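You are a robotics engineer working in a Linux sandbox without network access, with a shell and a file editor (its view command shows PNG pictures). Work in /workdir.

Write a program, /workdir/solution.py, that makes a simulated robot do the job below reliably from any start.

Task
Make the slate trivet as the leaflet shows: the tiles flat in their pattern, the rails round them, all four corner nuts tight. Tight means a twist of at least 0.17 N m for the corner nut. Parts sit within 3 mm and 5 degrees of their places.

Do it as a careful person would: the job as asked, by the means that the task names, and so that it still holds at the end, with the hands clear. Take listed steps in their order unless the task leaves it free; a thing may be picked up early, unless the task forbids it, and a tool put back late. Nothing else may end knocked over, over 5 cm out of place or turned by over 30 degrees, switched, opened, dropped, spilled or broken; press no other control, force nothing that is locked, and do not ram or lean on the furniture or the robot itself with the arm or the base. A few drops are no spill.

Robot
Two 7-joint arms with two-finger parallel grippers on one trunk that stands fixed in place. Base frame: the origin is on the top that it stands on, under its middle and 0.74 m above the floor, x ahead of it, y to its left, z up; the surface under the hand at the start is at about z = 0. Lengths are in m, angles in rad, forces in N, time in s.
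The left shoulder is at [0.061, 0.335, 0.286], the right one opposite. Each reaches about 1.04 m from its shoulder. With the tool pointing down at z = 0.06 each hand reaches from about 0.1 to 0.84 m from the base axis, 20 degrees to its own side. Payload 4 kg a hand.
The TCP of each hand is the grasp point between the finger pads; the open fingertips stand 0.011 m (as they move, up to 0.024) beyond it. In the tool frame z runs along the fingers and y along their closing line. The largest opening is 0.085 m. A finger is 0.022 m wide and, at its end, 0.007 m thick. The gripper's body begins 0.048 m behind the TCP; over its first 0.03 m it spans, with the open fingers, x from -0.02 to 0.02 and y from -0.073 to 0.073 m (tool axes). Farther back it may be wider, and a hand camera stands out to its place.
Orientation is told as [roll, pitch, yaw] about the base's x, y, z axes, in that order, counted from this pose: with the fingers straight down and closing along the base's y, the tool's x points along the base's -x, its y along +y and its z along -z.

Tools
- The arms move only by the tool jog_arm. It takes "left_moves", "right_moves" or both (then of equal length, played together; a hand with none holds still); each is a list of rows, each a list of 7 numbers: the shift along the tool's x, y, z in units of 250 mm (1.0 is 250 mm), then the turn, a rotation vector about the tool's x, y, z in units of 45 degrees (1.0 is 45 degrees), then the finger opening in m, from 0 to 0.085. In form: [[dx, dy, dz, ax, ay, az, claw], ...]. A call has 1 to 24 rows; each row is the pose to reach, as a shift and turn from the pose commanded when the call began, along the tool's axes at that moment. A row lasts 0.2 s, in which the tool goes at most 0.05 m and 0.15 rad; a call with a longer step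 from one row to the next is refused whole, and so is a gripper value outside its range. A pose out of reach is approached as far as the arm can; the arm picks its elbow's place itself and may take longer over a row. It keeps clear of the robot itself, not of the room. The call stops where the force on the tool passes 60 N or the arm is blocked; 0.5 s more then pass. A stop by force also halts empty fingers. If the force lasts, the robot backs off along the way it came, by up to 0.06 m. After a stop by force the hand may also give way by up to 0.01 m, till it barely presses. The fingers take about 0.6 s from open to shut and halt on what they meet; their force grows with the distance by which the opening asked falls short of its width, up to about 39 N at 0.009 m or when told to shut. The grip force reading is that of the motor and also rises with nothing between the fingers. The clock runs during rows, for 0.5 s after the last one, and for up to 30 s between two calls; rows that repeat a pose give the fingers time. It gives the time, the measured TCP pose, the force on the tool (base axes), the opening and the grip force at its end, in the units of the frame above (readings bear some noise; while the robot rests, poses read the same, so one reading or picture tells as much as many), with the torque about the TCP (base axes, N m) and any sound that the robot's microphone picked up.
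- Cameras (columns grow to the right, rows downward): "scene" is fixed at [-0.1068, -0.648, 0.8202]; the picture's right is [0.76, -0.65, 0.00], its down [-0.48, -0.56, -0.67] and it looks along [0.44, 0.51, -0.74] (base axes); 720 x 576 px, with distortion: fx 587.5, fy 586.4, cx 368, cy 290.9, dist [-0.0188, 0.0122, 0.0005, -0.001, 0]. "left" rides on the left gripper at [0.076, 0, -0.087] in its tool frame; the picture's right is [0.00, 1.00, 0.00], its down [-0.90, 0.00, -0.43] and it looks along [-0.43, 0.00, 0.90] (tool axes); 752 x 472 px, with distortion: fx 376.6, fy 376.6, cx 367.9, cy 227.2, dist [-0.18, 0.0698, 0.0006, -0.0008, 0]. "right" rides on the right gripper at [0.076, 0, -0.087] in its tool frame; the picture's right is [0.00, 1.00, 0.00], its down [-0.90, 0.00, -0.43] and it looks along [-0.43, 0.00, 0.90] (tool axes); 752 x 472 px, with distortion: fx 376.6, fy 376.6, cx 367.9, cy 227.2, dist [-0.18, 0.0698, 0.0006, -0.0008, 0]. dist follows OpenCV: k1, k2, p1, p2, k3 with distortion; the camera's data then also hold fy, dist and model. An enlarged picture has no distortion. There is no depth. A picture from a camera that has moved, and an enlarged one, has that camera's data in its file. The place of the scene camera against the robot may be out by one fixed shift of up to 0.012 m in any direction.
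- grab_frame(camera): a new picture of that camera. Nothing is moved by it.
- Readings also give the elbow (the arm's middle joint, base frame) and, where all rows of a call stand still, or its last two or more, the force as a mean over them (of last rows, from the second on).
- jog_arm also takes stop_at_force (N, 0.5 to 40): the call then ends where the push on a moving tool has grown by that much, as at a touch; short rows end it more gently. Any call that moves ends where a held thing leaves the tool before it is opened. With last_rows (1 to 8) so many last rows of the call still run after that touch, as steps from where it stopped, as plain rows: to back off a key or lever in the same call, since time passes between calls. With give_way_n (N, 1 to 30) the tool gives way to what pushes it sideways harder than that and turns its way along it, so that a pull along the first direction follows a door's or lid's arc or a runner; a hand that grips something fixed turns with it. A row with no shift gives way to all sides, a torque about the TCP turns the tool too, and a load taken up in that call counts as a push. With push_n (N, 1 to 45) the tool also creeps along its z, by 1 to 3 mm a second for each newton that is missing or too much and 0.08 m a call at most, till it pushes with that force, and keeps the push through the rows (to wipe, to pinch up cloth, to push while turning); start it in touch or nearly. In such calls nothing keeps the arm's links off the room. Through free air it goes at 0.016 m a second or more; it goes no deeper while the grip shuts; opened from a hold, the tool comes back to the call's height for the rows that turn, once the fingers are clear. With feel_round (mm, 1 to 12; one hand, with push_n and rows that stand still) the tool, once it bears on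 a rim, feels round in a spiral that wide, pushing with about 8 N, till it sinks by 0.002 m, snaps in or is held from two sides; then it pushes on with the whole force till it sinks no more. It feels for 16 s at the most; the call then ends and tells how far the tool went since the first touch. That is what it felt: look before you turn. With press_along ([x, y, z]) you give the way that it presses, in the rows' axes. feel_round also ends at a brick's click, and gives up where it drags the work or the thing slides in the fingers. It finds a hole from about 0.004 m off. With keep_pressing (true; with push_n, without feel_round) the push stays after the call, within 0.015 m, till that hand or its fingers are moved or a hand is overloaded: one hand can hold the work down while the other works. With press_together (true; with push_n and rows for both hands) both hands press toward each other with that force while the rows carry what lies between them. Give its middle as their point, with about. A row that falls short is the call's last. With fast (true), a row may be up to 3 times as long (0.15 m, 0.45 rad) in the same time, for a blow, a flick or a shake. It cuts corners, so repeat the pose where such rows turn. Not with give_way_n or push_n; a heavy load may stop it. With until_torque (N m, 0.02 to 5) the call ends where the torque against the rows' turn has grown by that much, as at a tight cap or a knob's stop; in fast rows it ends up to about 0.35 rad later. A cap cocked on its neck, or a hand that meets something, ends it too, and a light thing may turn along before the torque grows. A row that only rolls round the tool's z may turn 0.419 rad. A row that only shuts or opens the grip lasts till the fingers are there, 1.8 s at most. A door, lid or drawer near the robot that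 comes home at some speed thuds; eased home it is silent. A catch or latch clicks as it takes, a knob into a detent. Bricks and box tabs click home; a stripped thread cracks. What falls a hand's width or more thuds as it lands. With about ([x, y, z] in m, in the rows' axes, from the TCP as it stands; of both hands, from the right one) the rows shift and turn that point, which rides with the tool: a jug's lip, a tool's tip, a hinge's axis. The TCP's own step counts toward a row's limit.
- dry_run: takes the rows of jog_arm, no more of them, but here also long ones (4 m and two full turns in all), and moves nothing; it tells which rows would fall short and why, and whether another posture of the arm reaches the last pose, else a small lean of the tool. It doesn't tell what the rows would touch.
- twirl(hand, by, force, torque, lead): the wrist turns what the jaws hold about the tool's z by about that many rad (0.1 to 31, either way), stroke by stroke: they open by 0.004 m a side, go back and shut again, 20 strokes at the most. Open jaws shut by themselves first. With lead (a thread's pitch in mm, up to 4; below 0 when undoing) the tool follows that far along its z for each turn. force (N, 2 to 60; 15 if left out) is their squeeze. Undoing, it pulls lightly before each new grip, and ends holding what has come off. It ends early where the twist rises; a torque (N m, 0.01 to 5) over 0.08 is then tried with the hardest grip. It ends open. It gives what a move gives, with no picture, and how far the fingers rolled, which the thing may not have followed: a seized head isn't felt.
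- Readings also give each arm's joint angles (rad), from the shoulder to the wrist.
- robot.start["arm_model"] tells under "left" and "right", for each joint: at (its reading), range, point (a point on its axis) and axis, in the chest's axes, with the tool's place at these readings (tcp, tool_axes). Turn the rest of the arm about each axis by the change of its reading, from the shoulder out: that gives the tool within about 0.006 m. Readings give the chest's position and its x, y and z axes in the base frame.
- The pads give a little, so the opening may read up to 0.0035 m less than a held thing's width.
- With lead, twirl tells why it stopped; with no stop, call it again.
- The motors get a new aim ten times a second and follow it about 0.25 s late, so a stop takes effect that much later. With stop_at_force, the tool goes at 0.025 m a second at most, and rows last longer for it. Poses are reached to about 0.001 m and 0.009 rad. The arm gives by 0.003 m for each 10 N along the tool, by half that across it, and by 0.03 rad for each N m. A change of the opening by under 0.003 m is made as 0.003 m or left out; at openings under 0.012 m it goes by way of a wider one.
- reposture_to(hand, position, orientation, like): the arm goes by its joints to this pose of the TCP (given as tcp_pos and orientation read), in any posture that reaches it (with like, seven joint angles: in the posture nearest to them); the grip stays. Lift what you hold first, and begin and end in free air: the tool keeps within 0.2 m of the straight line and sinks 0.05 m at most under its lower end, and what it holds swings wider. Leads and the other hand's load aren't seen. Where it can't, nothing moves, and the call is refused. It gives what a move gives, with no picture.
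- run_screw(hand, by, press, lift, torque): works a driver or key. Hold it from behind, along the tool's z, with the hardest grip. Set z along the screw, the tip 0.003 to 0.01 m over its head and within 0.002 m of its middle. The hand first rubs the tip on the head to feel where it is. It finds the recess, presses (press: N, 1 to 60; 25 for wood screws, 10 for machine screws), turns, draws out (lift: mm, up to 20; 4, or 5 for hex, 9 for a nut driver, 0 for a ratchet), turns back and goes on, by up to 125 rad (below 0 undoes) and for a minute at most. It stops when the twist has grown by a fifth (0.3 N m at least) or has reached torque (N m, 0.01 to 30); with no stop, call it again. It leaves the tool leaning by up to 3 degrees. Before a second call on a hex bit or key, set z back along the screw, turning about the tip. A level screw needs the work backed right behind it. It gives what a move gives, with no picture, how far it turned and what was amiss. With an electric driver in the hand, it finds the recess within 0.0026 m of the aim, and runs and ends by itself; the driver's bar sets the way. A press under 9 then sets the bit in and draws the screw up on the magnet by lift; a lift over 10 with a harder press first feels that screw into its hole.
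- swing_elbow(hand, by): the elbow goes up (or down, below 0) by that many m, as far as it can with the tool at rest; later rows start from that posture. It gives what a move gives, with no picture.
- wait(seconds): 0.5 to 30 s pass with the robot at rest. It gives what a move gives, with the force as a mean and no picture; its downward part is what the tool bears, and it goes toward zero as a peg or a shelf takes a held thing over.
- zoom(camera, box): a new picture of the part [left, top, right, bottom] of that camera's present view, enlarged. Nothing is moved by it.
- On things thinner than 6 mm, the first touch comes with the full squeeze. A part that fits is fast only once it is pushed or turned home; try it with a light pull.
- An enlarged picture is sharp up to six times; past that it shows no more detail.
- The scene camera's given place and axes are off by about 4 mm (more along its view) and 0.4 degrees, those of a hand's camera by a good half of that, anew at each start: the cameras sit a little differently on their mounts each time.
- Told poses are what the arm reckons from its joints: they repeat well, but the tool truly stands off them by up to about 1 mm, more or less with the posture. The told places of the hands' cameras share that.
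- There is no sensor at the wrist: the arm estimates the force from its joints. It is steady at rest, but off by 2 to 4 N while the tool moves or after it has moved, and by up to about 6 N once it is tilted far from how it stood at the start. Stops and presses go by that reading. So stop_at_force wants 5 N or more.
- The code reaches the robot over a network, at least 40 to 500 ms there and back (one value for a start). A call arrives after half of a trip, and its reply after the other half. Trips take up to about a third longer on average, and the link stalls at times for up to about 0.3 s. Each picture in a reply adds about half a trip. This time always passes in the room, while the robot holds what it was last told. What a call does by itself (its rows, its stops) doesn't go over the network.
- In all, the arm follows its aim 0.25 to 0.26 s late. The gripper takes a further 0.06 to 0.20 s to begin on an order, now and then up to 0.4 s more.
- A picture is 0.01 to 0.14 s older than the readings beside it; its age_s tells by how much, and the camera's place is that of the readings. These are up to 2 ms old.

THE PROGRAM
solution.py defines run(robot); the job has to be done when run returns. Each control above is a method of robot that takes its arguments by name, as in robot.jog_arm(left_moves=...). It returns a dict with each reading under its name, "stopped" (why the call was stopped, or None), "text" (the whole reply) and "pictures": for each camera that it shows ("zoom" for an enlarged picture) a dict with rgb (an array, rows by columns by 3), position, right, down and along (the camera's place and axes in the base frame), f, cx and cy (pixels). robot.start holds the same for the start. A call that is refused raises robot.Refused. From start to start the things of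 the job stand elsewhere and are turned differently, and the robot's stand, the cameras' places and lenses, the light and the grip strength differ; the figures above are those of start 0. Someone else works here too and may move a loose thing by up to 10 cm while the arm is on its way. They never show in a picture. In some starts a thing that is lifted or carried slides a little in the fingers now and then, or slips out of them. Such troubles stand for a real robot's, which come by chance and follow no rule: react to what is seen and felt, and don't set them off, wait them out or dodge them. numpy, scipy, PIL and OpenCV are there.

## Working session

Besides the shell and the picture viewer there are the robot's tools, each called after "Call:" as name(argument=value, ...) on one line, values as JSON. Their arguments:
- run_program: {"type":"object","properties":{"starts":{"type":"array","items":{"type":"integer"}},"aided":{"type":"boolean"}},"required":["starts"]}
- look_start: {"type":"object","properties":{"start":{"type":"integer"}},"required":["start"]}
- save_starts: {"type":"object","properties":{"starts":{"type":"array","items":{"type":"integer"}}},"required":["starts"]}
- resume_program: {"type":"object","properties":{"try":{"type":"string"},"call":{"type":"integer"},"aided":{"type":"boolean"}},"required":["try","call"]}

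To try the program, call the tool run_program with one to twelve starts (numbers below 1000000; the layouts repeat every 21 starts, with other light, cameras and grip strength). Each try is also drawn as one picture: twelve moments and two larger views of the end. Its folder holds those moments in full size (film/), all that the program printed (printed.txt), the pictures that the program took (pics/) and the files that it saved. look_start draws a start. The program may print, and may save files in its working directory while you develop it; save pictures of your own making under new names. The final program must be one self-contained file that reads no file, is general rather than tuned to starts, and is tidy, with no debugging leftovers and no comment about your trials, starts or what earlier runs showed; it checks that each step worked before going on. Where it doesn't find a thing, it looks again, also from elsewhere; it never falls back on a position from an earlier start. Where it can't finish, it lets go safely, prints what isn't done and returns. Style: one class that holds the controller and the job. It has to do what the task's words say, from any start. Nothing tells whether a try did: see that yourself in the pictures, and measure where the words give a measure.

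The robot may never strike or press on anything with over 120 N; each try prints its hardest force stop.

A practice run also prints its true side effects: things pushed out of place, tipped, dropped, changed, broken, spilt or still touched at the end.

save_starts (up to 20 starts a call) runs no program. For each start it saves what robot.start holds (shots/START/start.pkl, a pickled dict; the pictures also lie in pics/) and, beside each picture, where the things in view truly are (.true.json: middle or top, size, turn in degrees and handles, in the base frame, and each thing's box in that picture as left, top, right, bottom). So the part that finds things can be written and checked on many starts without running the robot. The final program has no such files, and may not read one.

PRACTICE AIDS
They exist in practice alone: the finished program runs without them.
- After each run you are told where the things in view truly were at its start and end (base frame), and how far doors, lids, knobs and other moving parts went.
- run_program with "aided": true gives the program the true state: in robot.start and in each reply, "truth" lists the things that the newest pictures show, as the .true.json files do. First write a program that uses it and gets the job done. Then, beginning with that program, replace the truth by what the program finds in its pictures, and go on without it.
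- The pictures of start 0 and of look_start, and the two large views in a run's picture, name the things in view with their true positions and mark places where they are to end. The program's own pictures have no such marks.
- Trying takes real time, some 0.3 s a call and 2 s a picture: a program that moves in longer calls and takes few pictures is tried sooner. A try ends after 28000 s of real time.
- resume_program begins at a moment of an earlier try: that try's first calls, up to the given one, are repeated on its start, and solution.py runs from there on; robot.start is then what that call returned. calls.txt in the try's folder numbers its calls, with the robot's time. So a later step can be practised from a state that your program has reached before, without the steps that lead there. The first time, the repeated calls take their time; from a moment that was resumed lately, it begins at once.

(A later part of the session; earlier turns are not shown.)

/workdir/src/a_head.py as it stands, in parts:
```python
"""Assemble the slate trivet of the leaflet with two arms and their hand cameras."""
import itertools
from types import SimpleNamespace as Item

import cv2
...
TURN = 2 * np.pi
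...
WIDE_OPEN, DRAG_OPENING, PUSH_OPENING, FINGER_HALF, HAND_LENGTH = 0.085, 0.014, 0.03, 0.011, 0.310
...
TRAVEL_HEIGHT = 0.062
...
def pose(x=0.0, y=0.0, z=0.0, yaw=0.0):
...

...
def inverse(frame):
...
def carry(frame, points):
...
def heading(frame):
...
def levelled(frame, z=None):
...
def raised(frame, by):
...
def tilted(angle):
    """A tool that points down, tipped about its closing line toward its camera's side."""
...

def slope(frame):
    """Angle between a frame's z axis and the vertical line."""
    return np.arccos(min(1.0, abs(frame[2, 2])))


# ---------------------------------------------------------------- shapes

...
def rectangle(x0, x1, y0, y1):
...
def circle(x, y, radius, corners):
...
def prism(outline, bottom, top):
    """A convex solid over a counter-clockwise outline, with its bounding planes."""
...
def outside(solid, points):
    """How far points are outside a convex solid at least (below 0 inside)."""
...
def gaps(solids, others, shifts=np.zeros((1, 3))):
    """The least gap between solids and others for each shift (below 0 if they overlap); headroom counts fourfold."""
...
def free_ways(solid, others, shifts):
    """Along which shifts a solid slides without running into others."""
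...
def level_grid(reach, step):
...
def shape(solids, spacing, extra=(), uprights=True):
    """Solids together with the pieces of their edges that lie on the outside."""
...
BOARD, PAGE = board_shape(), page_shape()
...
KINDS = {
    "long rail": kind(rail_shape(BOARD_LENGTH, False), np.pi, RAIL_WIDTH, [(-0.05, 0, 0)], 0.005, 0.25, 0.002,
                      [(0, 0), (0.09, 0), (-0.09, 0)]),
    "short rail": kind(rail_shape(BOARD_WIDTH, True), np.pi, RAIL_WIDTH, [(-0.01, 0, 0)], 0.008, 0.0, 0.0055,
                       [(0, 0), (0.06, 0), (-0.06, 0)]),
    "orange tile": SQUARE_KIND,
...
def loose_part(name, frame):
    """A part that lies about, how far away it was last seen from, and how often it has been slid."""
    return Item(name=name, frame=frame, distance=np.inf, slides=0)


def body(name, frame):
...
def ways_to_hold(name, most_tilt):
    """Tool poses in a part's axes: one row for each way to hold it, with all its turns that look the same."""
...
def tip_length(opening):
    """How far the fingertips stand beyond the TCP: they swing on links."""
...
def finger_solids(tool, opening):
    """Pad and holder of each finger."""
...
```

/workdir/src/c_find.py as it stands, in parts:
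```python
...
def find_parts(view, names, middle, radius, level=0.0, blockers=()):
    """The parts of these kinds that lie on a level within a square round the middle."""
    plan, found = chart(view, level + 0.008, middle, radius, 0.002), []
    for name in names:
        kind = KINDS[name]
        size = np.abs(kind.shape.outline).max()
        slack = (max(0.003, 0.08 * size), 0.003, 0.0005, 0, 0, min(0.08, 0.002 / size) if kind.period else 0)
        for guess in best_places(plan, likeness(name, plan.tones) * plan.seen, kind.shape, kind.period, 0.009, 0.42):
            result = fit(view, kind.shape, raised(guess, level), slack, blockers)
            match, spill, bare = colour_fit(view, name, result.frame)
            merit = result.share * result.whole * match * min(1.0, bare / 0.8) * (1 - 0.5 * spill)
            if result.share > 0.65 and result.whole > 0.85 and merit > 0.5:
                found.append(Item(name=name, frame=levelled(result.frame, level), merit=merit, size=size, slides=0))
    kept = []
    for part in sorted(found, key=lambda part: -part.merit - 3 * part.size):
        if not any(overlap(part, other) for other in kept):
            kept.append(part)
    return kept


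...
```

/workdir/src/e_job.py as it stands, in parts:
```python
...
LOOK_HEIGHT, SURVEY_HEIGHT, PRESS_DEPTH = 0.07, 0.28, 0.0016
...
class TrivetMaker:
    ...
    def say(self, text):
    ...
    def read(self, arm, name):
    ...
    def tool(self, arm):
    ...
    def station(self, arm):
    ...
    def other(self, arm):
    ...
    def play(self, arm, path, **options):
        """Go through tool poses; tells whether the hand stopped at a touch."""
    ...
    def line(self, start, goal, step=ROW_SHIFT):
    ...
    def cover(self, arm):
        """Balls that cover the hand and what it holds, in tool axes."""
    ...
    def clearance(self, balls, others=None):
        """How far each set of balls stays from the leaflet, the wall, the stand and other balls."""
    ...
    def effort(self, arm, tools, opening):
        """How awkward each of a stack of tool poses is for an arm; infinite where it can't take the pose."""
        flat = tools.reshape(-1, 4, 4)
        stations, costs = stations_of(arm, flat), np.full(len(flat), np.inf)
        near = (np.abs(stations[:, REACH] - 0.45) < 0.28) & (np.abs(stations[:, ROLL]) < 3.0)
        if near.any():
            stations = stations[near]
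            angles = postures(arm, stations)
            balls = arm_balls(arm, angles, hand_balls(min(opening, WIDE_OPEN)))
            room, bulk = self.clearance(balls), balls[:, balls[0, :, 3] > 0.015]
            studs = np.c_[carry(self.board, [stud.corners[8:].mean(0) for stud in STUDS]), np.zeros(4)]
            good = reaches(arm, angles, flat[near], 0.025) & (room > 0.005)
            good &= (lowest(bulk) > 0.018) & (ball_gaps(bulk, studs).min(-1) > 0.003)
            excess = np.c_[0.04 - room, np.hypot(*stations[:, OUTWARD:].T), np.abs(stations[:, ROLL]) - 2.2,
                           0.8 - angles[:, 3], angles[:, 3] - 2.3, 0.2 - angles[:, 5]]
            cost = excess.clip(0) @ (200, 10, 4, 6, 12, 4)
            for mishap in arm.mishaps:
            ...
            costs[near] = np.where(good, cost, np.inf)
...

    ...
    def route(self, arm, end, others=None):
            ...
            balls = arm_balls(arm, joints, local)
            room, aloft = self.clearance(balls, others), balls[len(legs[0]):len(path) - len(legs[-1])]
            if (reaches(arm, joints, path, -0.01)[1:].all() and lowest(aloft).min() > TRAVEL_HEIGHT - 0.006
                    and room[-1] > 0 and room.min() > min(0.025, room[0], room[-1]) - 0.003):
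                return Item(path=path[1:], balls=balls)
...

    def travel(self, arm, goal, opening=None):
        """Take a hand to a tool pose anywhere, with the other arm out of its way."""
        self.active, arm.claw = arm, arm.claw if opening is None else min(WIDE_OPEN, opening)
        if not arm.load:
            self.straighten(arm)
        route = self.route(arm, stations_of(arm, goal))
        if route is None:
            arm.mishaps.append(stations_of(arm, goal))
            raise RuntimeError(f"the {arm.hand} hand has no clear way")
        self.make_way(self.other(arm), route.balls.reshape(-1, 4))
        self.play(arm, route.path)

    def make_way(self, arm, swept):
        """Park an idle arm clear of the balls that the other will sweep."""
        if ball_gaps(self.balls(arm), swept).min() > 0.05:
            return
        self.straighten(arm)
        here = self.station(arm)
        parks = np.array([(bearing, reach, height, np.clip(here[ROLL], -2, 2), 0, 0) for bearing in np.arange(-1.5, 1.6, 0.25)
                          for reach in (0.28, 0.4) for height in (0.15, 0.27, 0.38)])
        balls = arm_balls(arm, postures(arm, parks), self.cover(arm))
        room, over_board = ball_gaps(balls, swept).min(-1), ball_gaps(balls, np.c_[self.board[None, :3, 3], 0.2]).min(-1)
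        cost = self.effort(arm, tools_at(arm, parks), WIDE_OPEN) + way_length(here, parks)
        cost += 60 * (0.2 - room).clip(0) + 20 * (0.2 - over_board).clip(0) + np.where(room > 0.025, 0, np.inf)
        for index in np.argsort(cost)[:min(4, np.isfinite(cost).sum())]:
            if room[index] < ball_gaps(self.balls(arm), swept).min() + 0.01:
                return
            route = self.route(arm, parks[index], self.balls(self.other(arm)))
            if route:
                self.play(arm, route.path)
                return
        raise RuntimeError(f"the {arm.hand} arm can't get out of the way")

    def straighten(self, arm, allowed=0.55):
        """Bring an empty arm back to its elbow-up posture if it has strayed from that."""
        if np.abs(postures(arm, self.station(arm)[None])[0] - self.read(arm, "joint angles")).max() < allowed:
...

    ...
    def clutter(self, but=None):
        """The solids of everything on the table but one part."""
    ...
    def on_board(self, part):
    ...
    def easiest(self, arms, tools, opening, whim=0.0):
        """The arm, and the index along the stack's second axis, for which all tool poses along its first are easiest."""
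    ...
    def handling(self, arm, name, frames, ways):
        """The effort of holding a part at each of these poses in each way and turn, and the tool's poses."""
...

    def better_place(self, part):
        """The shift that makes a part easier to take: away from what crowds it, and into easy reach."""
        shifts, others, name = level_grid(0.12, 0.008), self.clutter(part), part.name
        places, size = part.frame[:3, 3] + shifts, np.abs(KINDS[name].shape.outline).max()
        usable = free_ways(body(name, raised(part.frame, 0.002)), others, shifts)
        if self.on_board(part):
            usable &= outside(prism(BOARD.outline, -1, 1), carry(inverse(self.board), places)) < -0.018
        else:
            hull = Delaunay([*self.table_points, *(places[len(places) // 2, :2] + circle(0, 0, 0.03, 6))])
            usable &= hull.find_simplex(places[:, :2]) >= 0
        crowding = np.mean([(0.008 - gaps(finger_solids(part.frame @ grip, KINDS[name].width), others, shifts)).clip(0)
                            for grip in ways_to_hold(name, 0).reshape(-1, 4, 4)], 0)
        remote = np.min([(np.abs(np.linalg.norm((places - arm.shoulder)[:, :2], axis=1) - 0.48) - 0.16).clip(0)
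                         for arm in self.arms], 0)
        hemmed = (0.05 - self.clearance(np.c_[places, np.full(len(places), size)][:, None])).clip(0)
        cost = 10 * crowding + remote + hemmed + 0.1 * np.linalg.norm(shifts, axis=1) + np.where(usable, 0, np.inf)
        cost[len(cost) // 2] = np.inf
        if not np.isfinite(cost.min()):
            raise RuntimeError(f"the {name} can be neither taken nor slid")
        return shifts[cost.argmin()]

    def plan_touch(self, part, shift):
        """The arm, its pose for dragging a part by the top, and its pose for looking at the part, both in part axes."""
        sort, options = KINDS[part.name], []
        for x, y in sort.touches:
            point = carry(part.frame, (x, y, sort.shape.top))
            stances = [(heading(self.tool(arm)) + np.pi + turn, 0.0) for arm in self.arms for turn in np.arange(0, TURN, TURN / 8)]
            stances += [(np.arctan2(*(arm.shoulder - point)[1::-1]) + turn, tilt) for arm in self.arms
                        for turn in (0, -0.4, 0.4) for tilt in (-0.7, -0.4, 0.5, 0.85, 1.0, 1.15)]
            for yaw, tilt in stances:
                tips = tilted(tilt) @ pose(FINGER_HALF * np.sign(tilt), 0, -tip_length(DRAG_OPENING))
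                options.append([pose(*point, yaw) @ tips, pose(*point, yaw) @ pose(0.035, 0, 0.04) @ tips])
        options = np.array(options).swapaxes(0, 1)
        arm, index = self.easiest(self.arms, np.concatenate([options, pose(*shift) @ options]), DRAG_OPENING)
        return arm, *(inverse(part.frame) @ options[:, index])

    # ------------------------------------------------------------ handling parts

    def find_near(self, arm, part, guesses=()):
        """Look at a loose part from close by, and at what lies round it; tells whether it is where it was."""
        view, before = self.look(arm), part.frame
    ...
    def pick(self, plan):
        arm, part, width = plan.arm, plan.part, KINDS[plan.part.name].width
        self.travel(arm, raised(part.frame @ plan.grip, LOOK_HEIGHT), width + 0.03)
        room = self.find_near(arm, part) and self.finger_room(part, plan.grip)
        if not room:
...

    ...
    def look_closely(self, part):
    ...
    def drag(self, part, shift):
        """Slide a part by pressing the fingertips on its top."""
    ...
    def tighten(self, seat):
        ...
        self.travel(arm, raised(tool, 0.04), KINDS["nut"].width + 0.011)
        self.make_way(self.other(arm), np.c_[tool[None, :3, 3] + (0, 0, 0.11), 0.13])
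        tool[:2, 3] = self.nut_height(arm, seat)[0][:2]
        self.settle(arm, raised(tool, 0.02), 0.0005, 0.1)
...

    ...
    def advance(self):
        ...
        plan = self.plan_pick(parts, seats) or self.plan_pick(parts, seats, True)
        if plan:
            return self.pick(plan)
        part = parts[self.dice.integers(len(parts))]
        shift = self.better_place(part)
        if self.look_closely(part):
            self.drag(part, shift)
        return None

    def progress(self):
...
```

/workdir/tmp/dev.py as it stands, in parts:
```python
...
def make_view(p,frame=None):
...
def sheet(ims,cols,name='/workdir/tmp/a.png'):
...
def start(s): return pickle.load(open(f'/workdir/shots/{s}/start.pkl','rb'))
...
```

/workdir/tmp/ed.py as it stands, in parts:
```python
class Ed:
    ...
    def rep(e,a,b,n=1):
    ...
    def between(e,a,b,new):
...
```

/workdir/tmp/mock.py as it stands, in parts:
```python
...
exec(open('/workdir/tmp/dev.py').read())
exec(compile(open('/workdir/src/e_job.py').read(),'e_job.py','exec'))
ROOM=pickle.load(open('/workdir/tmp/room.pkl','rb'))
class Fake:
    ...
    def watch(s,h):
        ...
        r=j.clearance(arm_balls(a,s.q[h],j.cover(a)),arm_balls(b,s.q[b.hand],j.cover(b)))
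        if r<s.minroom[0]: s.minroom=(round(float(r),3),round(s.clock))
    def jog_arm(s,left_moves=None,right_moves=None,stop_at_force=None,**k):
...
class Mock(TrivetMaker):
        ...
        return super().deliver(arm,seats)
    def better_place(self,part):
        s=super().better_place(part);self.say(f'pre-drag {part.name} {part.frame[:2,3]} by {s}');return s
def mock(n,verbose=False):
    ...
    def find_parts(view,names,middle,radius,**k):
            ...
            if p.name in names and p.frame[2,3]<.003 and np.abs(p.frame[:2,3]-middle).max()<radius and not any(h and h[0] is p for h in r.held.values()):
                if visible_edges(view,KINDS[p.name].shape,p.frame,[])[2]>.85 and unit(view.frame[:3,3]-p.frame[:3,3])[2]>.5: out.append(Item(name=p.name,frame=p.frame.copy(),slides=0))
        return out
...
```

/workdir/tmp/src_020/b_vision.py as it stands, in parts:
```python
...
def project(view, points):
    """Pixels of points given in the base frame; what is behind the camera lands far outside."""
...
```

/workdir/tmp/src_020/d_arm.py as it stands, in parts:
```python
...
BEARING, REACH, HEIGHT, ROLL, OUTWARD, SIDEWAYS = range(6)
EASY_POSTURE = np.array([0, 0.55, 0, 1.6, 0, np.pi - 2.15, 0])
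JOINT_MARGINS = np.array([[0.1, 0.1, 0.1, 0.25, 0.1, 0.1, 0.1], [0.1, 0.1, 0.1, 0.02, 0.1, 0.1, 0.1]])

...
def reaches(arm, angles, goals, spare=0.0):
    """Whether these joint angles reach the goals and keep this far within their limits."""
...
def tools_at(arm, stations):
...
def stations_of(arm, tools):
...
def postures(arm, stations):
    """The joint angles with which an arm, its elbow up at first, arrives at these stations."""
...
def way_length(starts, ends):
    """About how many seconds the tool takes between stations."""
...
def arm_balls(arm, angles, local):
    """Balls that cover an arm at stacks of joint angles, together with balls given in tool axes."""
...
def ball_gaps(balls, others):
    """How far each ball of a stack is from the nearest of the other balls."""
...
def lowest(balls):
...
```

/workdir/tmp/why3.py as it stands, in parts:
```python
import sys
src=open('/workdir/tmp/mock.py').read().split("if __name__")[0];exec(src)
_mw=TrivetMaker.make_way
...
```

View /workdir/shots/5/pics/000_scene.png

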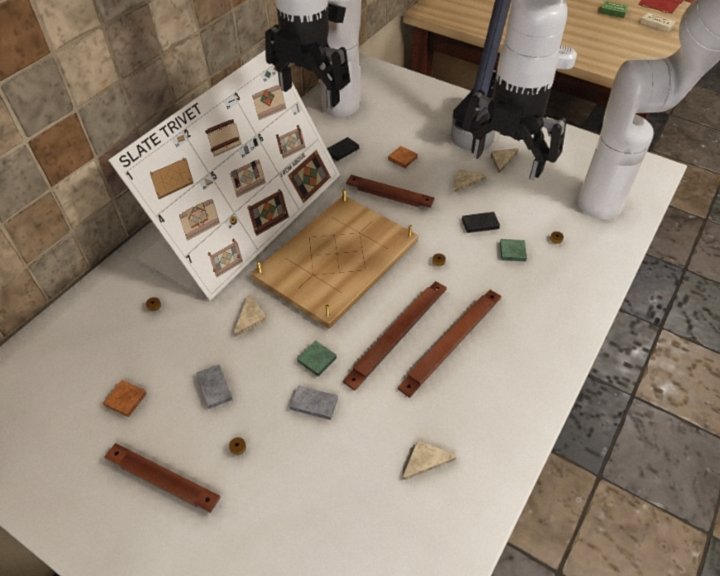

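```bash
cd /workdir; python - <<'E'
exec(open('tmp/ed.py').read())
with Ed('src/a_head.py') as e:
    e.rep('import itertools\n','import itertools\nfrom contextlib import suppress\n')
    e.rep('''def slope(frame):
    """Angle between a frame's z axis and the vertical line."""
    return np.arccos(min(1.0, abs(frame[2, 2])))


''','')
    e.rep('''    """A part that lies about, how far away it was last seen from, and how often it has been slid."""
    return Item(name=name, frame=frame, distance=np.inf, slides=0)''','''    """A part that lies about, how far away it was last seen from, and how often it has been slid or reached for."""
    return Item(name=name, frame=frame, distance=np.inf, slides=0, reaches=0)''')
with Ed('src/c_find.py') as e:
    e.rep('''                found.append(Item(name=name, frame=levelled(result.frame, level), merit=merit, size=size, slides=0))
    kept = []
    for part in sorted(found, key=lambda part: -part.merit - 3 * part.size):''','''                found.append((merit + 3 * size, loose_part(name, levelled(result.frame, level))))
    kept = []
    for _, part in sorted(found, key=lambda pair: -pair[0]):''')
with Ed('src/e_job.py') as e:
    e.rep('''            room, aloft = self.clearance(balls, others), balls[len(legs[0]):len(path) - len(legs[-1])]
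            if (reaches(arm, joints, path, -0.01)[1:].all() and lowest(aloft).min() > TRAVEL_HEIGHT - 0.006
                    and room[-1] > 0 and room.min() > min(0.025, room[0], room[-1]) - 0.003):''',
'''            room, up, down = self.clearance(balls, others), len(legs[0]), len(path) - len(legs[-1])
            if (reaches(arm, joints, path, -0.01)[1:].all() and lowest(balls[up:down]).min() > TRAVEL_HEIGHT - 0.006
                    and room[down - 1:].min() > -0.004 and room[up:down].min() > min(0.025, room[up], room[down - 1]) - 0.003):''')
    e.rep('''        if route is None:
            arm.mishaps.append(stations_of(arm, goal))
            raise RuntimeError(f"the {arm.hand} hand has no clear way")
        self.make_way(self.other(arm), route.balls.reshape(-1, 4))
''','''        if route is None or not self.make_way(self.other(arm), route.balls.reshape(-1, 4)):
            arm.mishaps.append(stations_of(arm, goal))
            raise RuntimeError(f"the {arm.hand} hand has no clear way")
''')
    a=e.s.index('    def make_way(');b=e.s.index('    def straighten(')
    e.s=e.s[:a]+'''    def make_way(self, arm, swept):
        """Park an idle arm clear of the balls that the other will sweep; tells whether it is clear."""
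        if ball_gaps(self.balls(arm), swept).min() > 0.05:
            return True
        self.straighten(arm)
        here, gap = self.station(arm), ball_gaps(self.balls(arm), swept).min()
        parks = self.dice.uniform((-1.6, 0.27, 0.15, -2.2, 0, 0), (1.6, 0.5, 0.42, 2.2, 0, 0), (300, 6))
        parks[::2, ROLL] = np.clip(here[ROLL], -2, 2)
        balls = arm_balls(arm, postures(arm, parks), self.cover(arm))
        room, over_board = (np.array([ball_gaps(park, others).min() for park in balls])
                            for others in (swept, np.c_[self.board[None, :3, 3], 0.2]))
        cost = self.effort(arm, tools_at(arm, parks), WIDE_OPEN) + way_length(here, parks)
        cost += 60 * (0.2 - room).clip(0) + 20 * (0.2 - over_board).clip(0) + np.where(room > max(0.025, gap), 0, np.inf)
        for index in np.argsort(cost)[:min(5, np.isfinite(cost).sum())]:
            route = self.route(arm, parks[index], self.balls(self.other(arm)))
            if route:
                self.play(arm, route.path)
                return True
        return gap > 0.025

'''+e.s[b:]
    e.rep('''        self.make_way(self.other(arm), np.c_[tool[None, :3, 3] + (0, 0, 0.11), 0.13])
''','''        if not self.make_way(self.other(arm), np.c_[tool[None, :3, 3] + (0, 0, 0.11), 0.13]):
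            raise RuntimeError("the other arm is in the way of turning the nut")
''')
    a=e.s.index('    def better_place(');b=e.s.index('    # ------------------------------------------------------------ handling parts')
    e.s=e.s[:a]+'''    def better_place(self, part):
        """The shift that makes a part easier to take: away from what crowds it, and into easy reach."""
        shifts, others, name = level_grid(0.12, 0.008), self.clutter(part), part.name
        shifts = shifts[free_ways(body(name, raised(part.frame, 0.002)), others, shifts) & (np.abs(shifts).max(1) > 0.01)]
        places, size = part.frame[:3, 3] + shifts, np.abs(KINDS[name].shape.outline).max()
        if self.on_board(part):
            usable = outside(prism(BOARD.outline, -1, 1), carry(inverse(self.board), places)) < -0.018
        else:
            usable = Delaunay([*self.table_points, *circle(*part.frame[:2, 3], 0.03, 6)]).find_simplex(places[:, :2]) >= 0
        if not usable.any():
            raise RuntimeError(f"the {name} is hemmed in")
        chosen = self.dice.permutation(np.flatnonzero(usable))[:80]
        shifts, places, ways = shifts[chosen], places[chosen], ways_to_hold(name, 0.5)
        crowding = np.mean([(0.008 - gaps(finger_solids(part.frame @ grip, KINDS[name].width), others, shifts)).clip(0)
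                            for grip in ways_to_hold(name, 0).reshape(-1, 4, 4)], 0)
        remote = np.min([(np.abs(np.linalg.norm((places - arm.shoulder)[:, :2], axis=1) - 0.48) - 0.16).clip(0)
                         for arm in self.arms], 0)
        hemmed = (0.1 - self.clearance(np.c_[places, np.full(len(places), size)][:, None])).clip(0)
        awkward = np.min([self.handling(arm, name, [pose(*shift) @ part.frame for shift in shifts], ways)[0]
                          for arm in self.arms], (0, 2, 3))
        cost = 10 * crowding + remote + hemmed + 0.004 * np.minimum(awkward, 25) + 0.1 * np.linalg.norm(shifts, axis=1)
        for shift in shifts[np.argsort(cost)[:20]]:
            with suppress(RuntimeError):
                self.plan_touch(part, shift)
                return shift
        raise RuntimeError(f"the {name} can be neither taken nor slid")

    def plan_touch(self, part, shift):
        """The arm, its pose for dragging a part by the top, and its pose for looking at the part, both in part axes."""
        sort, yaws = KINDS[part.name], heading(self.tool(self.active)) + np.arange(0, TURN, TURN / 24)
        for tilts, back, up in (((0, 0.3, -0.4, 0.6), 0.035, 0.04), ((0, 0.12, -0.12, 0.3, -0.3, 0.5, -0.7, 0.85, 1.0, 1.15), 0, 0.07)):
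            points = np.array([pose(*carry(part.frame, (x, y, sort.shape.top)), yaw) for x, y in sort.touches for yaw in yaws])
            tips = np.array([tilted(tilt) @ pose(FINGER_HALF * np.sign(tilt), 0, -tip_length(DRAG_OPENING)) for tilt in tilts])
            touches, lookouts = ((points[:, None] @ offset @ tips).reshape(-1, 4, 4) for offset in (pose(), pose(back, 0, up)))
            options = np.array([touches, lookouts, pose(*shift / 2) @ touches, pose(*shift) @ touches, pose(*shift) @ lookouts])
            with suppress(RuntimeError):
                arm, index = self.easiest(self.arms, options, DRAG_OPENING)
                return arm, *(inverse(part.frame) @ options[:2, index])
        raise RuntimeError(f"no hand can touch the {part.name}")

'''+e.s[b:]
    e.rep('''        self.travel(arm, raised(part.frame @ plan.grip, LOOK_HEIGHT), width + 0.03)
''','''        part.reaches += 1
        self.travel(arm, raised(part.frame @ plan.grip, LOOK_HEIGHT), width + 0.03)
''')
    e.rep('''        if plan:
            return self.pick(plan)
        part = parts[self.dice.integers(len(parts))]
        shift = self.better_place(part)
        if self.look_closely(part):
            self.drag(part, shift)
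        return None
''','''        if plan and plan.part.reaches < 4:
            return self.pick(plan)
        part = plan.part if plan else parts[self.dice.integers(len(parts))]
        part.reaches = 0
        return self.look_closely(part) and self.drag(part, self.better_place(part))
''')
with Ed('tmp/mock.py') as e:
    e.rep("out.append(Item(name=p.name,frame=p.frame.copy(),slides=0))","out.append(loose_part(p.name,p.frame.copy()))")
E
cat tmp/ed.py
(python tmp/mock.py 0 1 2 3 4 5 6 7 8 9 > tmp/m0.txt 2>&1 &) ; python tmp/mock.py 10 11 12 13 14 15 16 17 18 19 > tmp/m1.txt 2>&1; sleep 20; cat tmp/m0.txt tmp/m1.txt | cut -c1-170 | grep -v "is finished"
```

```text
class Ed:
    def __init__(e,f): e.f='/workdir/'+f;e.s=open(e.f).read()
    def __enter__(e): return e
    def __exit__(e,t,*a):
        if t is None: open(e.f,'w').write(e.s)
    def rep(e,a,b,n=1):
        assert e.s.count(a)>=1 and (n==0 or e.s.count(a)==n),(a,e.s.count(a))
        e.s=e.s.replace(a,b)
    def between(e,a,b,new):
        i=e.s.index(a);j=e.s.index(b,i);e.s=e.s[:i]+new+e.s[j:]
 1023.2 s  relay nut
== start 0: clock 1208 cpu 12 calls 378 pics 90 repost 7 drags 8 minroom (0.007, 293)
  361.9 s  relay black tile
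== start 1: clock 1211 cpu 11 calls 384 pics 92 repost 9 drags 8 minroom (0.005, 358)
== start 2: clock 1153 cpu 9 calls 362 pics 88 repost 4 drags 8 minroom (-0.014, 1002)
  527.0 s  no short rail can be found
== start 3: clock 1286 cpu 12 calls 399 pics 104 repost 12 drags 8 minroom (0.005, 171)
  344.3 s  relay black tile
 1013.6 s  relay nut
== start 4: clock 1193 cpu 12 calls 379 pics 93 repost 4 drags 8 minroom (-0.007, 181)
  153.4 s  relay orange tile
  336.3 s  pre-drag beige tile [0.0373 0.0949] by [0.088 0.056 0.   ]
  poor view short rail 0.28735632183908044
  515.9 s  pre-drag short rail [ 0.999 -0.02 ] by [-0.112 -0.112  0.   ]
  538.1 s  pre-drag short rail [ 0.887 -0.132] by [ 0.008 -0.032  0.   ]
  551.3 s  pre-drag short rail [ 0.895 -0.164] by [ 0.    -0.016  0.   ]
  565.9 s  pre-drag short rail [ 0.895 -0.18 ] by [-0.032 -0.032  0.   ]
  579.3 s  pre-drag short rail [ 0.863 -0.212] by [ 0.    -0.024  0.   ]
  593.3 s  pre-drag short rail [ 0.863 -0.236] by [ 0.008 -0.016  0.   ]
  607.3 s  pre-drag short rail [ 0.871 -0.252] by [ 0.    -0.016  0.   ]
  620.1 s  pre-drag short rail [ 0.871 -0.268] by [-0.032 -0.024  0.   ]
  634.7 s  pre-drag short rail [ 0.839 -0.292] by [-0.016  0.     0.   ]
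  652.0 s  pre-drag short rail [ 0.823 -0.292] by [-0.016 -0.008  0.   ]
  666.2 s  pre-drag short rail [ 0.807 -0.3  ] by [-0.048  0.112  0.   ]
 1063.8 s  relay nut
 1254.8 s  relay nut
== start 5: clock 1438 cpu 24 calls 480 pics 136 repost 7 drags 20 minroom (0.003, 659)
== start 6: clock 1152 cpu 9 calls 363 pics 86 repost 5 drags 8 minroom (0.006, 381)
  211.4 s  pre-drag orange tile [-0.023 -0.105] by [ 0.032 -0.064  0.   ]
  500.4 s  pre-drag grey tile [0.099 0.03 ] by [0.096 0.008 0.   ]
  565.2 s  pre-drag short rail [ 0.56 -0.24] by [-0.056 -0.072  0.   ]
  960.1 s  relay nut
 1172.7 s  relay nut
== start 7: clock 1351 cpu 20 calls 430 pics 111 repost 14 drags 11 minroom (0.005, 215)
== start 8: clock 1144 cpu 8 calls 362 pics 88 repost 3 drags 8 minroom (0.017, 361)
== start 9: clock 1183 cpu 9 calls 366 pics 90 repost 5 drags 8 minroom (0.022, 1157)
== start 10: clock 1149 cpu 9 calls 362 pics 87 repost 5 drags 8 minroom (0.007, 269)
  343.1 s  pre-drag black tile [ 0.929 -0.26 ] by [-0.12  -0.096  0.   ]
  992.3 s  relay nut
== start 11: clock 1178 cpu 12 calls 375 pics 94 repost 5 drags 9 minroom (0.023, 209)
 1036.0 s  relay nut
== start 12: clock 1234 cpu 12 calls 386 pics 93 repost 9 drags 8 minroom (0.006, 108)
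  424.7 s  the left hand has no clear way
  445.0 s  relay grey tile
  445.0 s  the left hand has no clear way
  446.7 s  relay grey tile
  446.7 s  the left hand has no clear way
  447.2 s  relay grey tile
  447.2 s  the left hand has no clear way
  447.7 s  relay grey tile
  447.7 s  the left hand has no clear way
  448.2 s  relay grey tile
  448.2 s  the left hand has no clear way
  448.7 s  relay grey tile
  448.7 s  the left hand has no clear way
  449.2 s  relay grey tile
  449.2 s  the left hand has no clear way
  449.7 s  relay grey tile
  449.7 s  the left hand has no clear way
  450.2 s  relay grey tile
  450.2 s  the left hand has no clear way
  450.7 s  relay grey tile
  450.7 s  the left hand has no clear way
  451.2 s  relay grey tile
  451.2 s  the left hand has no clear way
  451.7 s  relay grey tile
  451.7 s  the left hand has no clear way
  451.7 s  giving up: too much has gone wrong with this step
  452.2 s  relay grey tile
  452.2 s  the hands could not be cleared: the left hand has no clear way
  452.2 s  not done: grey tile, short rail, short rail, nut, nut, nut, nut
== start 13: clock 452 cpu 43 calls 209 pics 66 repost 5 drags 8 minroom (-0.002, 446)
== start 14: clock 1137 cpu 9 calls 361 pics 87 repost 4 drags 8 minroom (0.001, 74)
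  205.0 s  pre-drag green tile [ 0.147 -0.324] by [0.008 0.12  0.   ]
  263.2 s  the right hand has no clear way
  264.2 s  the right hand has no clear way
  264.7 s  the right hand has no clear way
  309.9 s  relay beige tile
  349.6 s  pre-drag beige tile [0.0918 0.0152] by [0.104 0.056 0.   ]
  349.6 s  the left hand has no clear way
  353.7 s  pre-drag beige tile [0.0918 0.0152] by [0.12  0.008 0.   ]
  353.7 s  the left hand has no clear way
  366.9 s  pre-drag beige tile [0.0918 0.0152] by [0.112 0.016 0.   ]
  366.9 s  the right hand has no clear way
  371.0 s  pre-drag beige tile [0.0918 0.0152] by [ 0.112 -0.048  0.   ]
  371.0 s  the right hand has no clear way
  375.1 s  pre-drag beige tile [0.0918 0.0152] by [0.104 0.048 0.   ]
  375.1 s  the right hand has no clear way
  379.2 s  pre-drag beige tile [0.0918 0.0152] by [ 0.112 -0.008  0.   ]
  379.2 s  the right hand has no clear way
  389.8 s  pre-drag beige tile [0.0918 0.0152] by [0.12  0.008 0.   ]
  389.8 s  the left hand has no clear way
  393.9 s  pre-drag beige tile [0.0918 0.0152] by [0.112 0.    0.   ]
  393.9 s  the left hand has no clear way
  398.0 s  pre-drag beige tile [0.0918 0.0152] by [0.112 0.032 0.   ]
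  398.0 s  the left hand has no clear way
  402.1 s  pre-drag beige tile [0.0918 0.0152] by [0.112 0.032 0.   ]
  402.1 s  the left hand has no clear way
  412.2 s  pre-drag beige tile [0.0918 0.0152] by [0.104 0.048 0.   ]
  412.2 s  the right hand has no clear way
  416.3 s  pre-drag beige tile [0.0918 0.0152] by [0.104 0.056 0.   ]
  416.3 s  the right hand has no clear way
  420.4 s  pre-drag beige tile [0.0918 0.0152] by [0.104 0.056 0.   ]
  420.4 s  the right hand has no clear way
  420.4 s  giving up: too much has gone wrong with this step
  423.7 s  not done: beige tile, black tile, black tile, grey tile, grey tile, short rail, short rail, nut, nut, nut, nut
== start 15: clock 424 cpu 40 calls 202 pics 67 repost 4 drags 8 minroom (0.004, 204)
== start 16: clock 1181 cpu 9 calls 367 pics 91 repost 7 drags 8 minroom (0.02, 212)
== start 17: clock 1159 cpu 9 calls 367 pics 87 repost 7 drags 8 minroom (0.025, 1137)
  385.1 s  relay grey tile
  459.8 s  relay short rail
== start 18: clock 1179 cpu 10 calls 375 pics 94 repost 3 drags 8 minroom (0.017, 79)
== start 19: clock 1151 cpu 8 calls 362 pics 89 repost 5 drags 8 minroom (-0.0, 400)
```

```bash
cd /workdir; python tmp/why2.py 13 | head -24 | cut -c1-200;  python tmp/why2.py 15 | head -64 | cut -c1-200
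```

```text
 FAIL left load None others True 
  start [-0.58  0.47  0.34  2.18  0.    0.  ] [ 0.91  0.41  0.54  1.27 -0.21  1.51 -2.  ] 
  canon [ 0.91  0.41  0.54  1.27 -0.21  1.51 -2.  ] 
  end [1.59 0.32 0.17 0.47 0.   0.  ] [-0.82  0.28  0.96  2.14 -0.31  0.86 -0.1 ] 
  canon [-1.5   0.21  0.11  2.12 -0.03  0.81 -0.43] reach 1.0 room [0.06 0.06] -0.115 canon room [0.0604]
 FAIL left load None others True 
  start [-0.58  0.47  0.34  2.18  0.    0.  ] [ 0.91  0.41  0.54  1.27 -0.21  1.51 -2.  ] 
  canon [ 0.91  0.41  0.54  1.27 -0.21  1.51 -2.  ] 
  end [1.6  0.35 0.26 1.36 0.   0.  ] [-0.68  0.27  1.16  1.87 -0.27  1.18 -1.03] 
  canon [-1.35  0.16  0.3   1.85 -0.05  1.14 -1.29] reach 1.0 room [0.06  0.049] -0.124 canon room [0.0491]
 FAIL left load None others False 
  start [ 1.27  0.27  0.28  2.   -0.    0.  ] [-0.44 -0.1   0.76  2.02  0.08  1.2  -2.09] 
  canon [-0.93 -0.07  0.33  2.01  0.02  1.19 -2.02] 
  end [-2.15  0.31  0.1   2.88 -0.77  0.21] [ 1.78  0.72 -0.5   2.32  0.45  1.07 -3.45] 
  canon [ 2.72  0.79  0.82  2.35 -0.2   0.96 -2.41] reach 0.75 room [ 0.06  -0.022] -0.047 canon room [0.0053]
  424.7 s  the left hand has no clear way
  445.0 s  relay grey tile
 FAIL left load grey tile others False 
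  start [-2.15  0.31  0.03  2.88 -0.77  0.21] [-0.18 -1.62 -1.66  2.3  -0.87  1.42 -1.46] 
  canon [ 2.68  1.02  0.74  2.34 -0.43  0.8  -2.26] 
  end [-0.85  0.67  0.1   0.01  0.8   0.01] [-2.   -1.35 -2.04  0.85 -1.58  0.7   0.72] 
  canon [ 0.86  1.16  0.02  0.87 -0.02  0.31 -0.  ] reach 1.0 room [-0.002  0.061] -0.078 canon room [0.0604]
  445.0 s  the left hand has no clear way
  446.7 s  relay grey tile
  205.0 s  pre-drag green tile [ 0.147 -0.324] by [0.008 0.12  0.   ]
 FAIL right load None others False 
  start [-0.19  0.31  0.33  1.06  0.    0.  ] [-0.22  0.02 -0.04  1.78  0.    1.34  1.06] 
  canon [-0.39  0.02 -0.21  1.77  0.01  1.34  1.06] 
  end [-0.01  0.71  0.1  -1.04 -0.13  0.22] [ 0.03  1.24  0.23  0.43 -0.42  1.63 -0.98] 
  canon [ 0.02  1.24  0.16  0.43 -0.36  1.62 -0.99] reach 1.0 room [0.047 0.006] -0.043 canon room [0.006]
  263.2 s  the right hand has no clear way
 FAIL right load None others False 
  start [-0.19  0.31  0.33  1.06  0.    0.  ] [-0.22  0.02 -0.04  1.78  0.    1.34  1.06] 
  canon [-0.39  0.02 -0.21  1.77  0.01  1.34  1.06] 
  end [-0.01  0.71  0.1  -1.04 -0.13  0.22] [ 0.03  1.24  0.23  0.43 -0.42  1.63 -0.98] 
  canon [ 0.02  1.24  0.16  0.43 -0.36  1.62 -0.99] reach 1.0 room [0.047 0.006] -0.043 canon room [0.006]
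  264.2 s  the right hand has no clear way
 FAIL right load None others False 
  start [-0.19  0.31  0.33  1.06  0.    0.  ] [-0.22  0.02 -0.04  1.78  0.    1.34  1.06] 
  canon [-0.39  0.02 -0.21  1.77  0.01  1.34  1.06] 
  end [-0.01  0.71  0.1  -1.04 -0.13  0.22] [ 0.03  1.24  0.23  0.43 -0.42  1.63 -0.98] 
  canon [ 0.02  1.24  0.16  0.43 -0.36  1.62 -0.99] reach 1.0 room [0.047 0.006] -0.043 canon room [0.006]
  264.7 s  the right hand has no clear way
  309.9 s  relay beige tile
  349.6 s  pre-drag beige tile [0.0918 0.0152] by [0.104 0.056 0.   ]
 FAIL left load None others False 
  start [-0.83  0.35  0.08 -2.06 -0.28 -0.53] [ 0.23  0.84 -0.88  2.15  0.09  0.6   1.83] 
  canon [ 0.25  0.82 -0.84  2.15  0.03  0.6   1.89] 
  end [-0.92  0.34  0.05 -1.97 -0.23 -0.55] [ 0.35  0.9  -0.82  2.21  0.11  0.43  1.79] 
  canon [ 0.36  0.9  -0.81  2.21  0.09  0.43  1.8 ] reach 1.0 room [0.031 0.011] -0.004 canon room [0.0113]
  349.6 s  the left hand has no clear way
  353.7 s  pre-drag beige tile [0.0918 0.0152] by [0.12  0.008 0.   ]
 FAIL left load None others False 
  start [-1.    0.44  0.08 -2.41 -0.45 -0.4 ] [ 0.45  0.95 -0.9   1.86  0.26  0.99  2.01] 
  canon [ 0.49  0.91 -0.82  1.86  0.18  0.98  2.09] 
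  end [-1.06  0.41  0.05 -2.35 -0.42 -0.43] [ 0.51  0.99 -0.86  1.96  0.29  0.84  1.96] 
  canon [ 0.54  0.96 -0.8   1.96  0.22  0.82  2.03] reach 1.0 room [0.025 0.006] -0.008 canon room [0.0063]
  353.7 s  the left hand has no clear way
  366.9 s  pre-drag beige tile [0.0918 0.0152] by [0.112 0.016 0.   ]
 FAIL right load None others False 
  start [ 0.96  0.42  0.08  2.18 -0.34  0.49] [ 0.46  0.86 -0.75  1.92  0.02  0.82  2.02] 
  canon [ 0.43  0.89 -0.82  1.92  0.09  0.82  1.95] 
  end [ 1.03  0.4   0.05  2.1  -0.31  0.52] [ 0.54  0.91 -0.73  1.99  0.03  0.67  1.99] 
  canon [ 0.5   0.95 -0.8   1.99  0.14  0.67  1.88] reach 1.0 room [0.029 0.01 ] -0.007 canon room [0.0097]
  366.9 s  the right hand has no clear way
  371.0 s  pre-drag beige tile [0.0918 0.0152] by [ 0.112 -0.048  0.   ]
 FAIL right load None others False 
  start [ 1.13  0.5   0.08  2.53 -0.49  0.34] [ 0.68  0.97 -0.78  1.63  0.21  1.17  2.2 ] 
  canon [ 0.66  0.99 -0.8   1.63  0.23  1.18  2.18] 
  end [ 1.17  0.47  0.05  2.49 -0.48  0.37] [ 0.71  1.   -0.76  1.75  0.23  1.03  2.16] 
  canon [ 0.69  1.02 -0.8   1.75  0.26  1.04  2.13] reach 1.0 room [0.031 0.009] -0.005 canon room [0.0087]
  371.0 s  the right hand has no clear way
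  375.1 s  pre-drag beige tile [0.0918 0.0152] by [0.104 0.048 0.   ]
 FAIL right load None others False 
  start [ 0.96  0.42  0.08  2.18 -0.34  0.49] [ 0.46  0.86 -0.76  1.92  0.02  0.82  2.02] 
  canon [ 0.43  0.89 -0.82  1.92  0.09  0.82  1.95] 
  end [ 1.03  0.4   0.05  2.1  -0.31  0.52] [ 0.54  0.91 -0.73  1.99  0.03  0.67  1.98] 
  canon [ 0.5   0.95 -0.8   1.99  0.14  0.67  1.88] reach 1.0 room [0.029 0.01 ] -0.007 canon room [0.0097]
  375.1 s  the right hand has no clear way
  379.2 s  pre-drag beige tile [0.0918 0.0152] by [ 0.112 -0.008  0.   ]
 FAIL right load None others False 
  start [ 1.13  0.5   0.08  2.53 -0.49  0.34] [ 0.68  0.98 -0.78  1.63  0.21  1.18  2.2 ] 
  canon [ 0.66  0.99 -0.8   1.63  0.23  1.18  2.18] 
  end [ 1.17  0.47  0.05  2.49 -0.48  0.37] [ 0.71  1.   -0.76  1.75  0.23  1.03  2.16] 
  canon [ 0.69  1.02 -0.8   1.75  0.26  1.04  2.13] reach 1.0 room [0.031 0.009] -0.005 canon room [0.0087]
  379.2 s  the right hand has no clear way
  389.8 s  pre-drag beige tile [0.0918 0.0152] by [0.12  0.008 0.   ]
 FAIL left load None others False 
```

```bash
cd /workdir; python - <<'E'
exec(open('tmp/ed.py').read())
with Ed('src/d_arm.py') as e:
    e.rep('JOINT_MARGINS = np.array([[0.1, 0.1, 0.1, 0.25, 0.1, 0.1, 0.1], [0.1, 0.1, 0.1, 0.02, 0.1, 0.1, 0.1]])',
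          'JOINT_MARGINS = np.array([[0.1, 1.4, 0.1, 0.25, 0.1, 0.1, 0.1], [0.1, 0.65, 0.1, 0.02, 0.1, 0.1, 0.1]])')
with Ed('src/e_job.py') as e:
    e.rep('''            good &= (lowest(bulk) > 0.018) & (ball_gaps(bulk, studs).min(-1) > 0.003)
''','''            good &= (lowest(bulk) > 0.018) & (ball_gaps(bulk, studs).min(-1) > 0.003)
            for rise in (0.025, 0.05):
                good &= ball_gaps(bulk + (0, 0, rise, 0), self.stand).min(-1) > 0.007
''')
    e.rep('''                           0.8 - angles[:, 3], angles[:, 3] - 2.3, 0.2 - angles[:, 5]]
            cost = excess.clip(0) @ (200, 10, 4, 6, 12, 4)''','''                           np.abs(angles[:, 0]) - 1.8, 0.8 - angles[:, 3], angles[:, 3] - 2.3, 0.2 - angles[:, 5]]
            cost = excess.clip(0) @ (200, 10, 4, 12, 6, 12, 4)''')
    e.rep('''            if not arm.load:
                self.straighten(arm, 0.35)
''','''            self.straighten(arm, 0.55 if arm.load else 0.35)
''')
    e.rep('"""Bring an empty arm back to its elbow-up posture if it has strayed from that."""','"""Bring an arm back to its elbow-up posture if it has strayed from that."""')
    e.between('''        remote = np.min([(np.abs''','''        for shift in shifts[np.argsort(cost)[:20]]:''','''        awkward = np.min([self.handling(arm, name, [pose(*shift) @ part.frame for shift in shifts], ways)[0]
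                          for arm in self.arms], (0, 2, 3))
        spots, onward = self.spots(name, seats)
        remote = cdist(places, np.array(spots)[onward <= onward.min() + 5, :3, 3]).min(1)
        cost = 10 * crowding + np.where(awkward < 25, 0.004 * awkward, 0.1 + remote) + 0.1 * np.linalg.norm(shifts, axis=1)
''')
    e.rep('def better_place(self, part):','def better_place(self, part, seats):')
    e.rep('self.better_place(part))','self.better_place(part, seats))')
    e.rep('''        places, size = part.frame[:3, 3] + shifts, np.abs(KINDS[name].shape.outline).max()
''','''        places = part.frame[:3, 3] + shifts
''')
with Ed('tmp/mock.py') as e:
    e.rep('''    def better_place(self,part):
        s=super().better_place(part)''','''    def pick(self,plan):
        if plan.cost>30: self.say(f'costly pick {plan.part.name} {plan.part.frame[:2,3]} {plan.cost:.0f} {plan.arm.hand} {stations_of(plan.arm,plan.part.frame@plan.grip).round(2)} relay {plan.relay}')
        return super().pick(plan)
    def better_place(self,part,seats):
        s=super().better_place(part,seats)''')
    e.rep("if r<s.minroom[0]: s.minroom=(round(float(r),3),round(s.clock))","if r<s.minroom[0]: s.minroom=(round(float(r),3),round(s.clock),round(float(j.clearance(arm_balls(a,s.q[h],j.cover(a)))),3))")
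E
cat > tmp/mm.sh <<'E'
cd /workdir
python tmp/mock.py 0 1 2 3 4 5 6 7 8 9 > tmp/m0.txt 2>&1 &
python tmp/mock.py 10 11 12 13 14 15 16 17 18 19 > tmp/m1.txt 2>&1; wait; cat tmp/m0.txt tmp/m1.txt | cut -c1-170 | grep -v "is finished"
E
bash tmp/mm.sh
```

```text
 1023.2 s  relay nut
== start 0: clock 1208 cpu 11 calls 378 pics 90 repost 7 drags 8 minroom (0.007, 293, 0.007)
  361.9 s  relay black tile
== start 1: clock 1211 cpu 11 calls 384 pics 92 repost 9 drags 8 minroom (0.005, 358, 0.005)
== start 2: clock 1153 cpu 8 calls 362 pics 88 repost 4 drags 8 minroom (-0.014, 1002, 0.06)
  527.0 s  no short rail can be found
== start 3: clock 1286 cpu 12 calls 399 pics 104 repost 12 drags 8 minroom (0.005, 171, 0.005)
  344.3 s  relay black tile
 1013.6 s  relay nut
== start 4: clock 1193 cpu 12 calls 379 pics 93 repost 4 drags 8 minroom (-0.007, 181, -0.007)
  153.4 s  relay orange tile
  336.3 s  pre-drag beige tile [0.0373 0.0949] by [0.064 0.056 0.   ]
  505.3 s  no grey tile can be found
  568.0 s  pre-drag short rail [ 0.999 -0.02 ] by [-0.12  -0.008  0.   ]
  586.9 s  pre-drag short rail [ 0.879 -0.028] by [-0.12   0.112  0.   ]
  608.2 s  relay short rail
 1007.0 s  relay nut
 1198.5 s  relay nut
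== start 5: clock 1390 cpu 20 calls 453 pics 124 repost 8 drags 11 minroom (0.008, 1383, 0.008)
== start 6: clock 1152 cpu 9 calls 363 pics 86 repost 5 drags 8 minroom (0.006, 381, 0.06)
  211.4 s  pre-drag orange tile [-0.023 -0.105] by [ 0.016 -0.072  0.   ]
  211.4 s  the left hand has no clear way
  217.9 s  pre-drag orange tile [-0.023 -0.105] by [ 0.016 -0.064  0.   ]
  495.2 s  pre-drag grey tile [0.099 0.03 ] by [ 0.08  -0.032  0.   ]
  564.3 s  pre-drag short rail [ 0.56 -0.24] by [0.016 0.008 0.   ]
  764.7 s  the left hand has no clear way
  964.9 s  relay nut
 1162.3 s  relay nut
== start 7: clock 1342 cpu 28 calls 426 pics 112 repost 12 drags 11 minroom (0.005, 222, 0.005)
== start 8: clock 1144 cpu 8 calls 362 pics 88 repost 3 drags 8 minroom (0.017, 361, 0.06)
== start 9: clock 1185 cpu 9 calls 367 pics 90 repost 5 drags 8 minroom (0.022, 1160, 0.022)
== start 10: clock 1149 cpu 8 calls 362 pics 87 repost 5 drags 8 minroom (0.007, 269, 0.007)
  343.1 s  pre-drag black tile [ 0.929 -0.26 ] by [-0.104 -0.04   0.   ]
  997.1 s  relay nut
== start 11: clock 1183 cpu 11 calls 376 pics 94 repost 5 drags 9 minroom (0.023, 209, 0.023)
 1026.0 s  relay nut
== start 12: clock 1217 cpu 12 calls 381 pics 93 repost 8 drags 8 minroom (0.006, 108, 0.006)
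  424.7 s  costly pick grey tile [0.065 0.228] 54 left [-2.15  0.31  0.03  2.88 -0.77  0.21] relay True
  424.7 s  the left hand has no clear way
  428.5 s  costly pick grey tile [0.065 0.228] 61 left [-2.15  0.31  0.03  2.88 -0.77  0.21] relay True
  428.5 s  the left hand has no clear way
  429.0 s  costly pick grey tile [0.065 0.228] 65 left [-2.15  0.31  0.03  2.88 -0.77  0.21] relay True
  429.0 s  the left hand has no clear way
  429.5 s  costly pick grey tile [0.065 0.228] 74 left [-2.15  0.31  0.03  2.88 -0.77  0.21] relay True
  429.5 s  the left hand has no clear way
  433.7 s  pre-drag grey tile [0.065 0.228] by [ 0.048 -0.064  0.   ]
== start 13: clock 1189 cpu 22 calls 376 pics 92 repost 6 drags 9 minroom (0.004, 156, 0.004)
== start 14: clock 1142 cpu 8 calls 363 pics 87 repost 5 drags 8 minroom (0.001, 74, 0.001)
  205.0 s  pre-drag green tile [ 0.147 -0.324] by [0.008 0.12  0.   ]
  309.0 s  relay beige tile
  350.5 s  pre-drag beige tile [0.0918 0.0152] by [0.072 0.04  0.   ]
  350.5 s  the left hand has no clear way
  356.7 s  pre-drag beige tile [0.0918 0.0152] by [0.064 0.056 0.   ]
  356.7 s  the left hand has no clear way
  370.7 s  pre-drag beige tile [0.0918 0.0152] by [0.08  0.016 0.   ]
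  370.7 s  the right hand has no clear way
  374.8 s  pre-drag beige tile [0.0918 0.0152] by [0.072 0.024 0.   ]
  374.8 s  the right hand has no clear way
  378.9 s  pre-drag beige tile [0.0918 0.0152] by [0.08  0.008 0.   ]
  378.9 s  the right hand has no clear way
  383.0 s  pre-drag beige tile [0.0918 0.0152] by [0.072 0.024 0.   ]
  383.0 s  the right hand has no clear way
  393.9 s  pre-drag beige tile [0.0918 0.0152] by [0.072 0.024 0.   ]
  393.9 s  the left hand has no clear way
  398.0 s  pre-drag beige tile [0.0918 0.0152] by [0.072 0.04  0.   ]
  398.0 s  the left hand has no clear way
  402.1 s  pre-drag beige tile [0.0918 0.0152] by [0.072 0.032 0.   ]
  402.1 s  the left hand has no clear way
  406.2 s  pre-drag beige tile [0.0918 0.0152] by [0.08  0.008 0.   ]
  406.2 s  the left hand has no clear way
  416.2 s  pre-drag beige tile [0.0918 0.0152] by [0.072 0.024 0.   ]
  416.2 s  the right hand has no clear way
  420.3 s  pre-drag beige tile [0.0918 0.0152] by [0.072 0.04  0.   ]
  420.3 s  the right hand has no clear way
  424.4 s  pre-drag beige tile [0.0918 0.0152] by [0.056 0.072 0.   ]
  424.4 s  the right hand has no clear way
  424.4 s  giving up: too much has gone wrong with this step
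  427.7 s  not done: beige tile, black tile, black tile, grey tile, grey tile, short rail, short rail, nut, nut, nut, nut
== start 15: clock 428 cpu 42 calls 200 pics 67 repost 5 drags 8 minroom (0.004, 204, 0.004)
== start 16: clock 1181 cpu 9 calls 367 pics 91 repost 7 drags 8 minroom (0.02, 212, 0.02)
== start 17: clock 1159 cpu 9 calls 367 pics 87 repost 7 drags 8 minroom (0.025, 1137, 0.025)
  385.1 s  relay grey tile
  459.8 s  relay short rail
== start 18: clock 1179 cpu 9 calls 375 pics 94 repost 3 drags 8 minroom (0.017, 79, 0.017)
== start 19: clock 1151 cpu 8 calls 362 pics 89 repost 5 drags 8 minroom (-0.0, 400, -0.0)
```

```bash
cd /workdir; cat > tmp/st.py <<'E'
exec(open('/workdir/tmp/dev.py').read())
ims=[]
for n in (7,0,5,13,11,18):
    s=start(n);v=make_view(s['pictures']['scene']);c=project(v,np.array([0,0,.06])).astype(int);k=4
    im=cv2.resize(v.rgb.clip(0,255).astype(np.uint8),None,fx=k,fy=k,interpolation=cv2.INTER_CUBIC)
    im=(255*(im/255)**.6).astype(np.uint8)
    def poly(P,col): cv2.polylines(im,[((project(v,P)+.5)*k).astype(np.int32)],True,col,1)
    poly(np.c_[rectangle(-.136,.076,-.036,.036),np.full(4,.095)],(0,255,0));poly(np.c_[circle(0,0,.056,24),np.zeros(24)],(255,0,0))
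    poly(np.c_[rectangle(-.1,.04,0,0),np.full(4,.095)],(0,255,255))
    im=np.pad(im,((400,400),(400,400),(0,0)));ims.append(im[c[1]*k+100:c[1]*k+700,c[0]*k+100:c[0]*k+700])
sheet(ims,3)
E
python tmp/st.py
```

```text
(no output)
```

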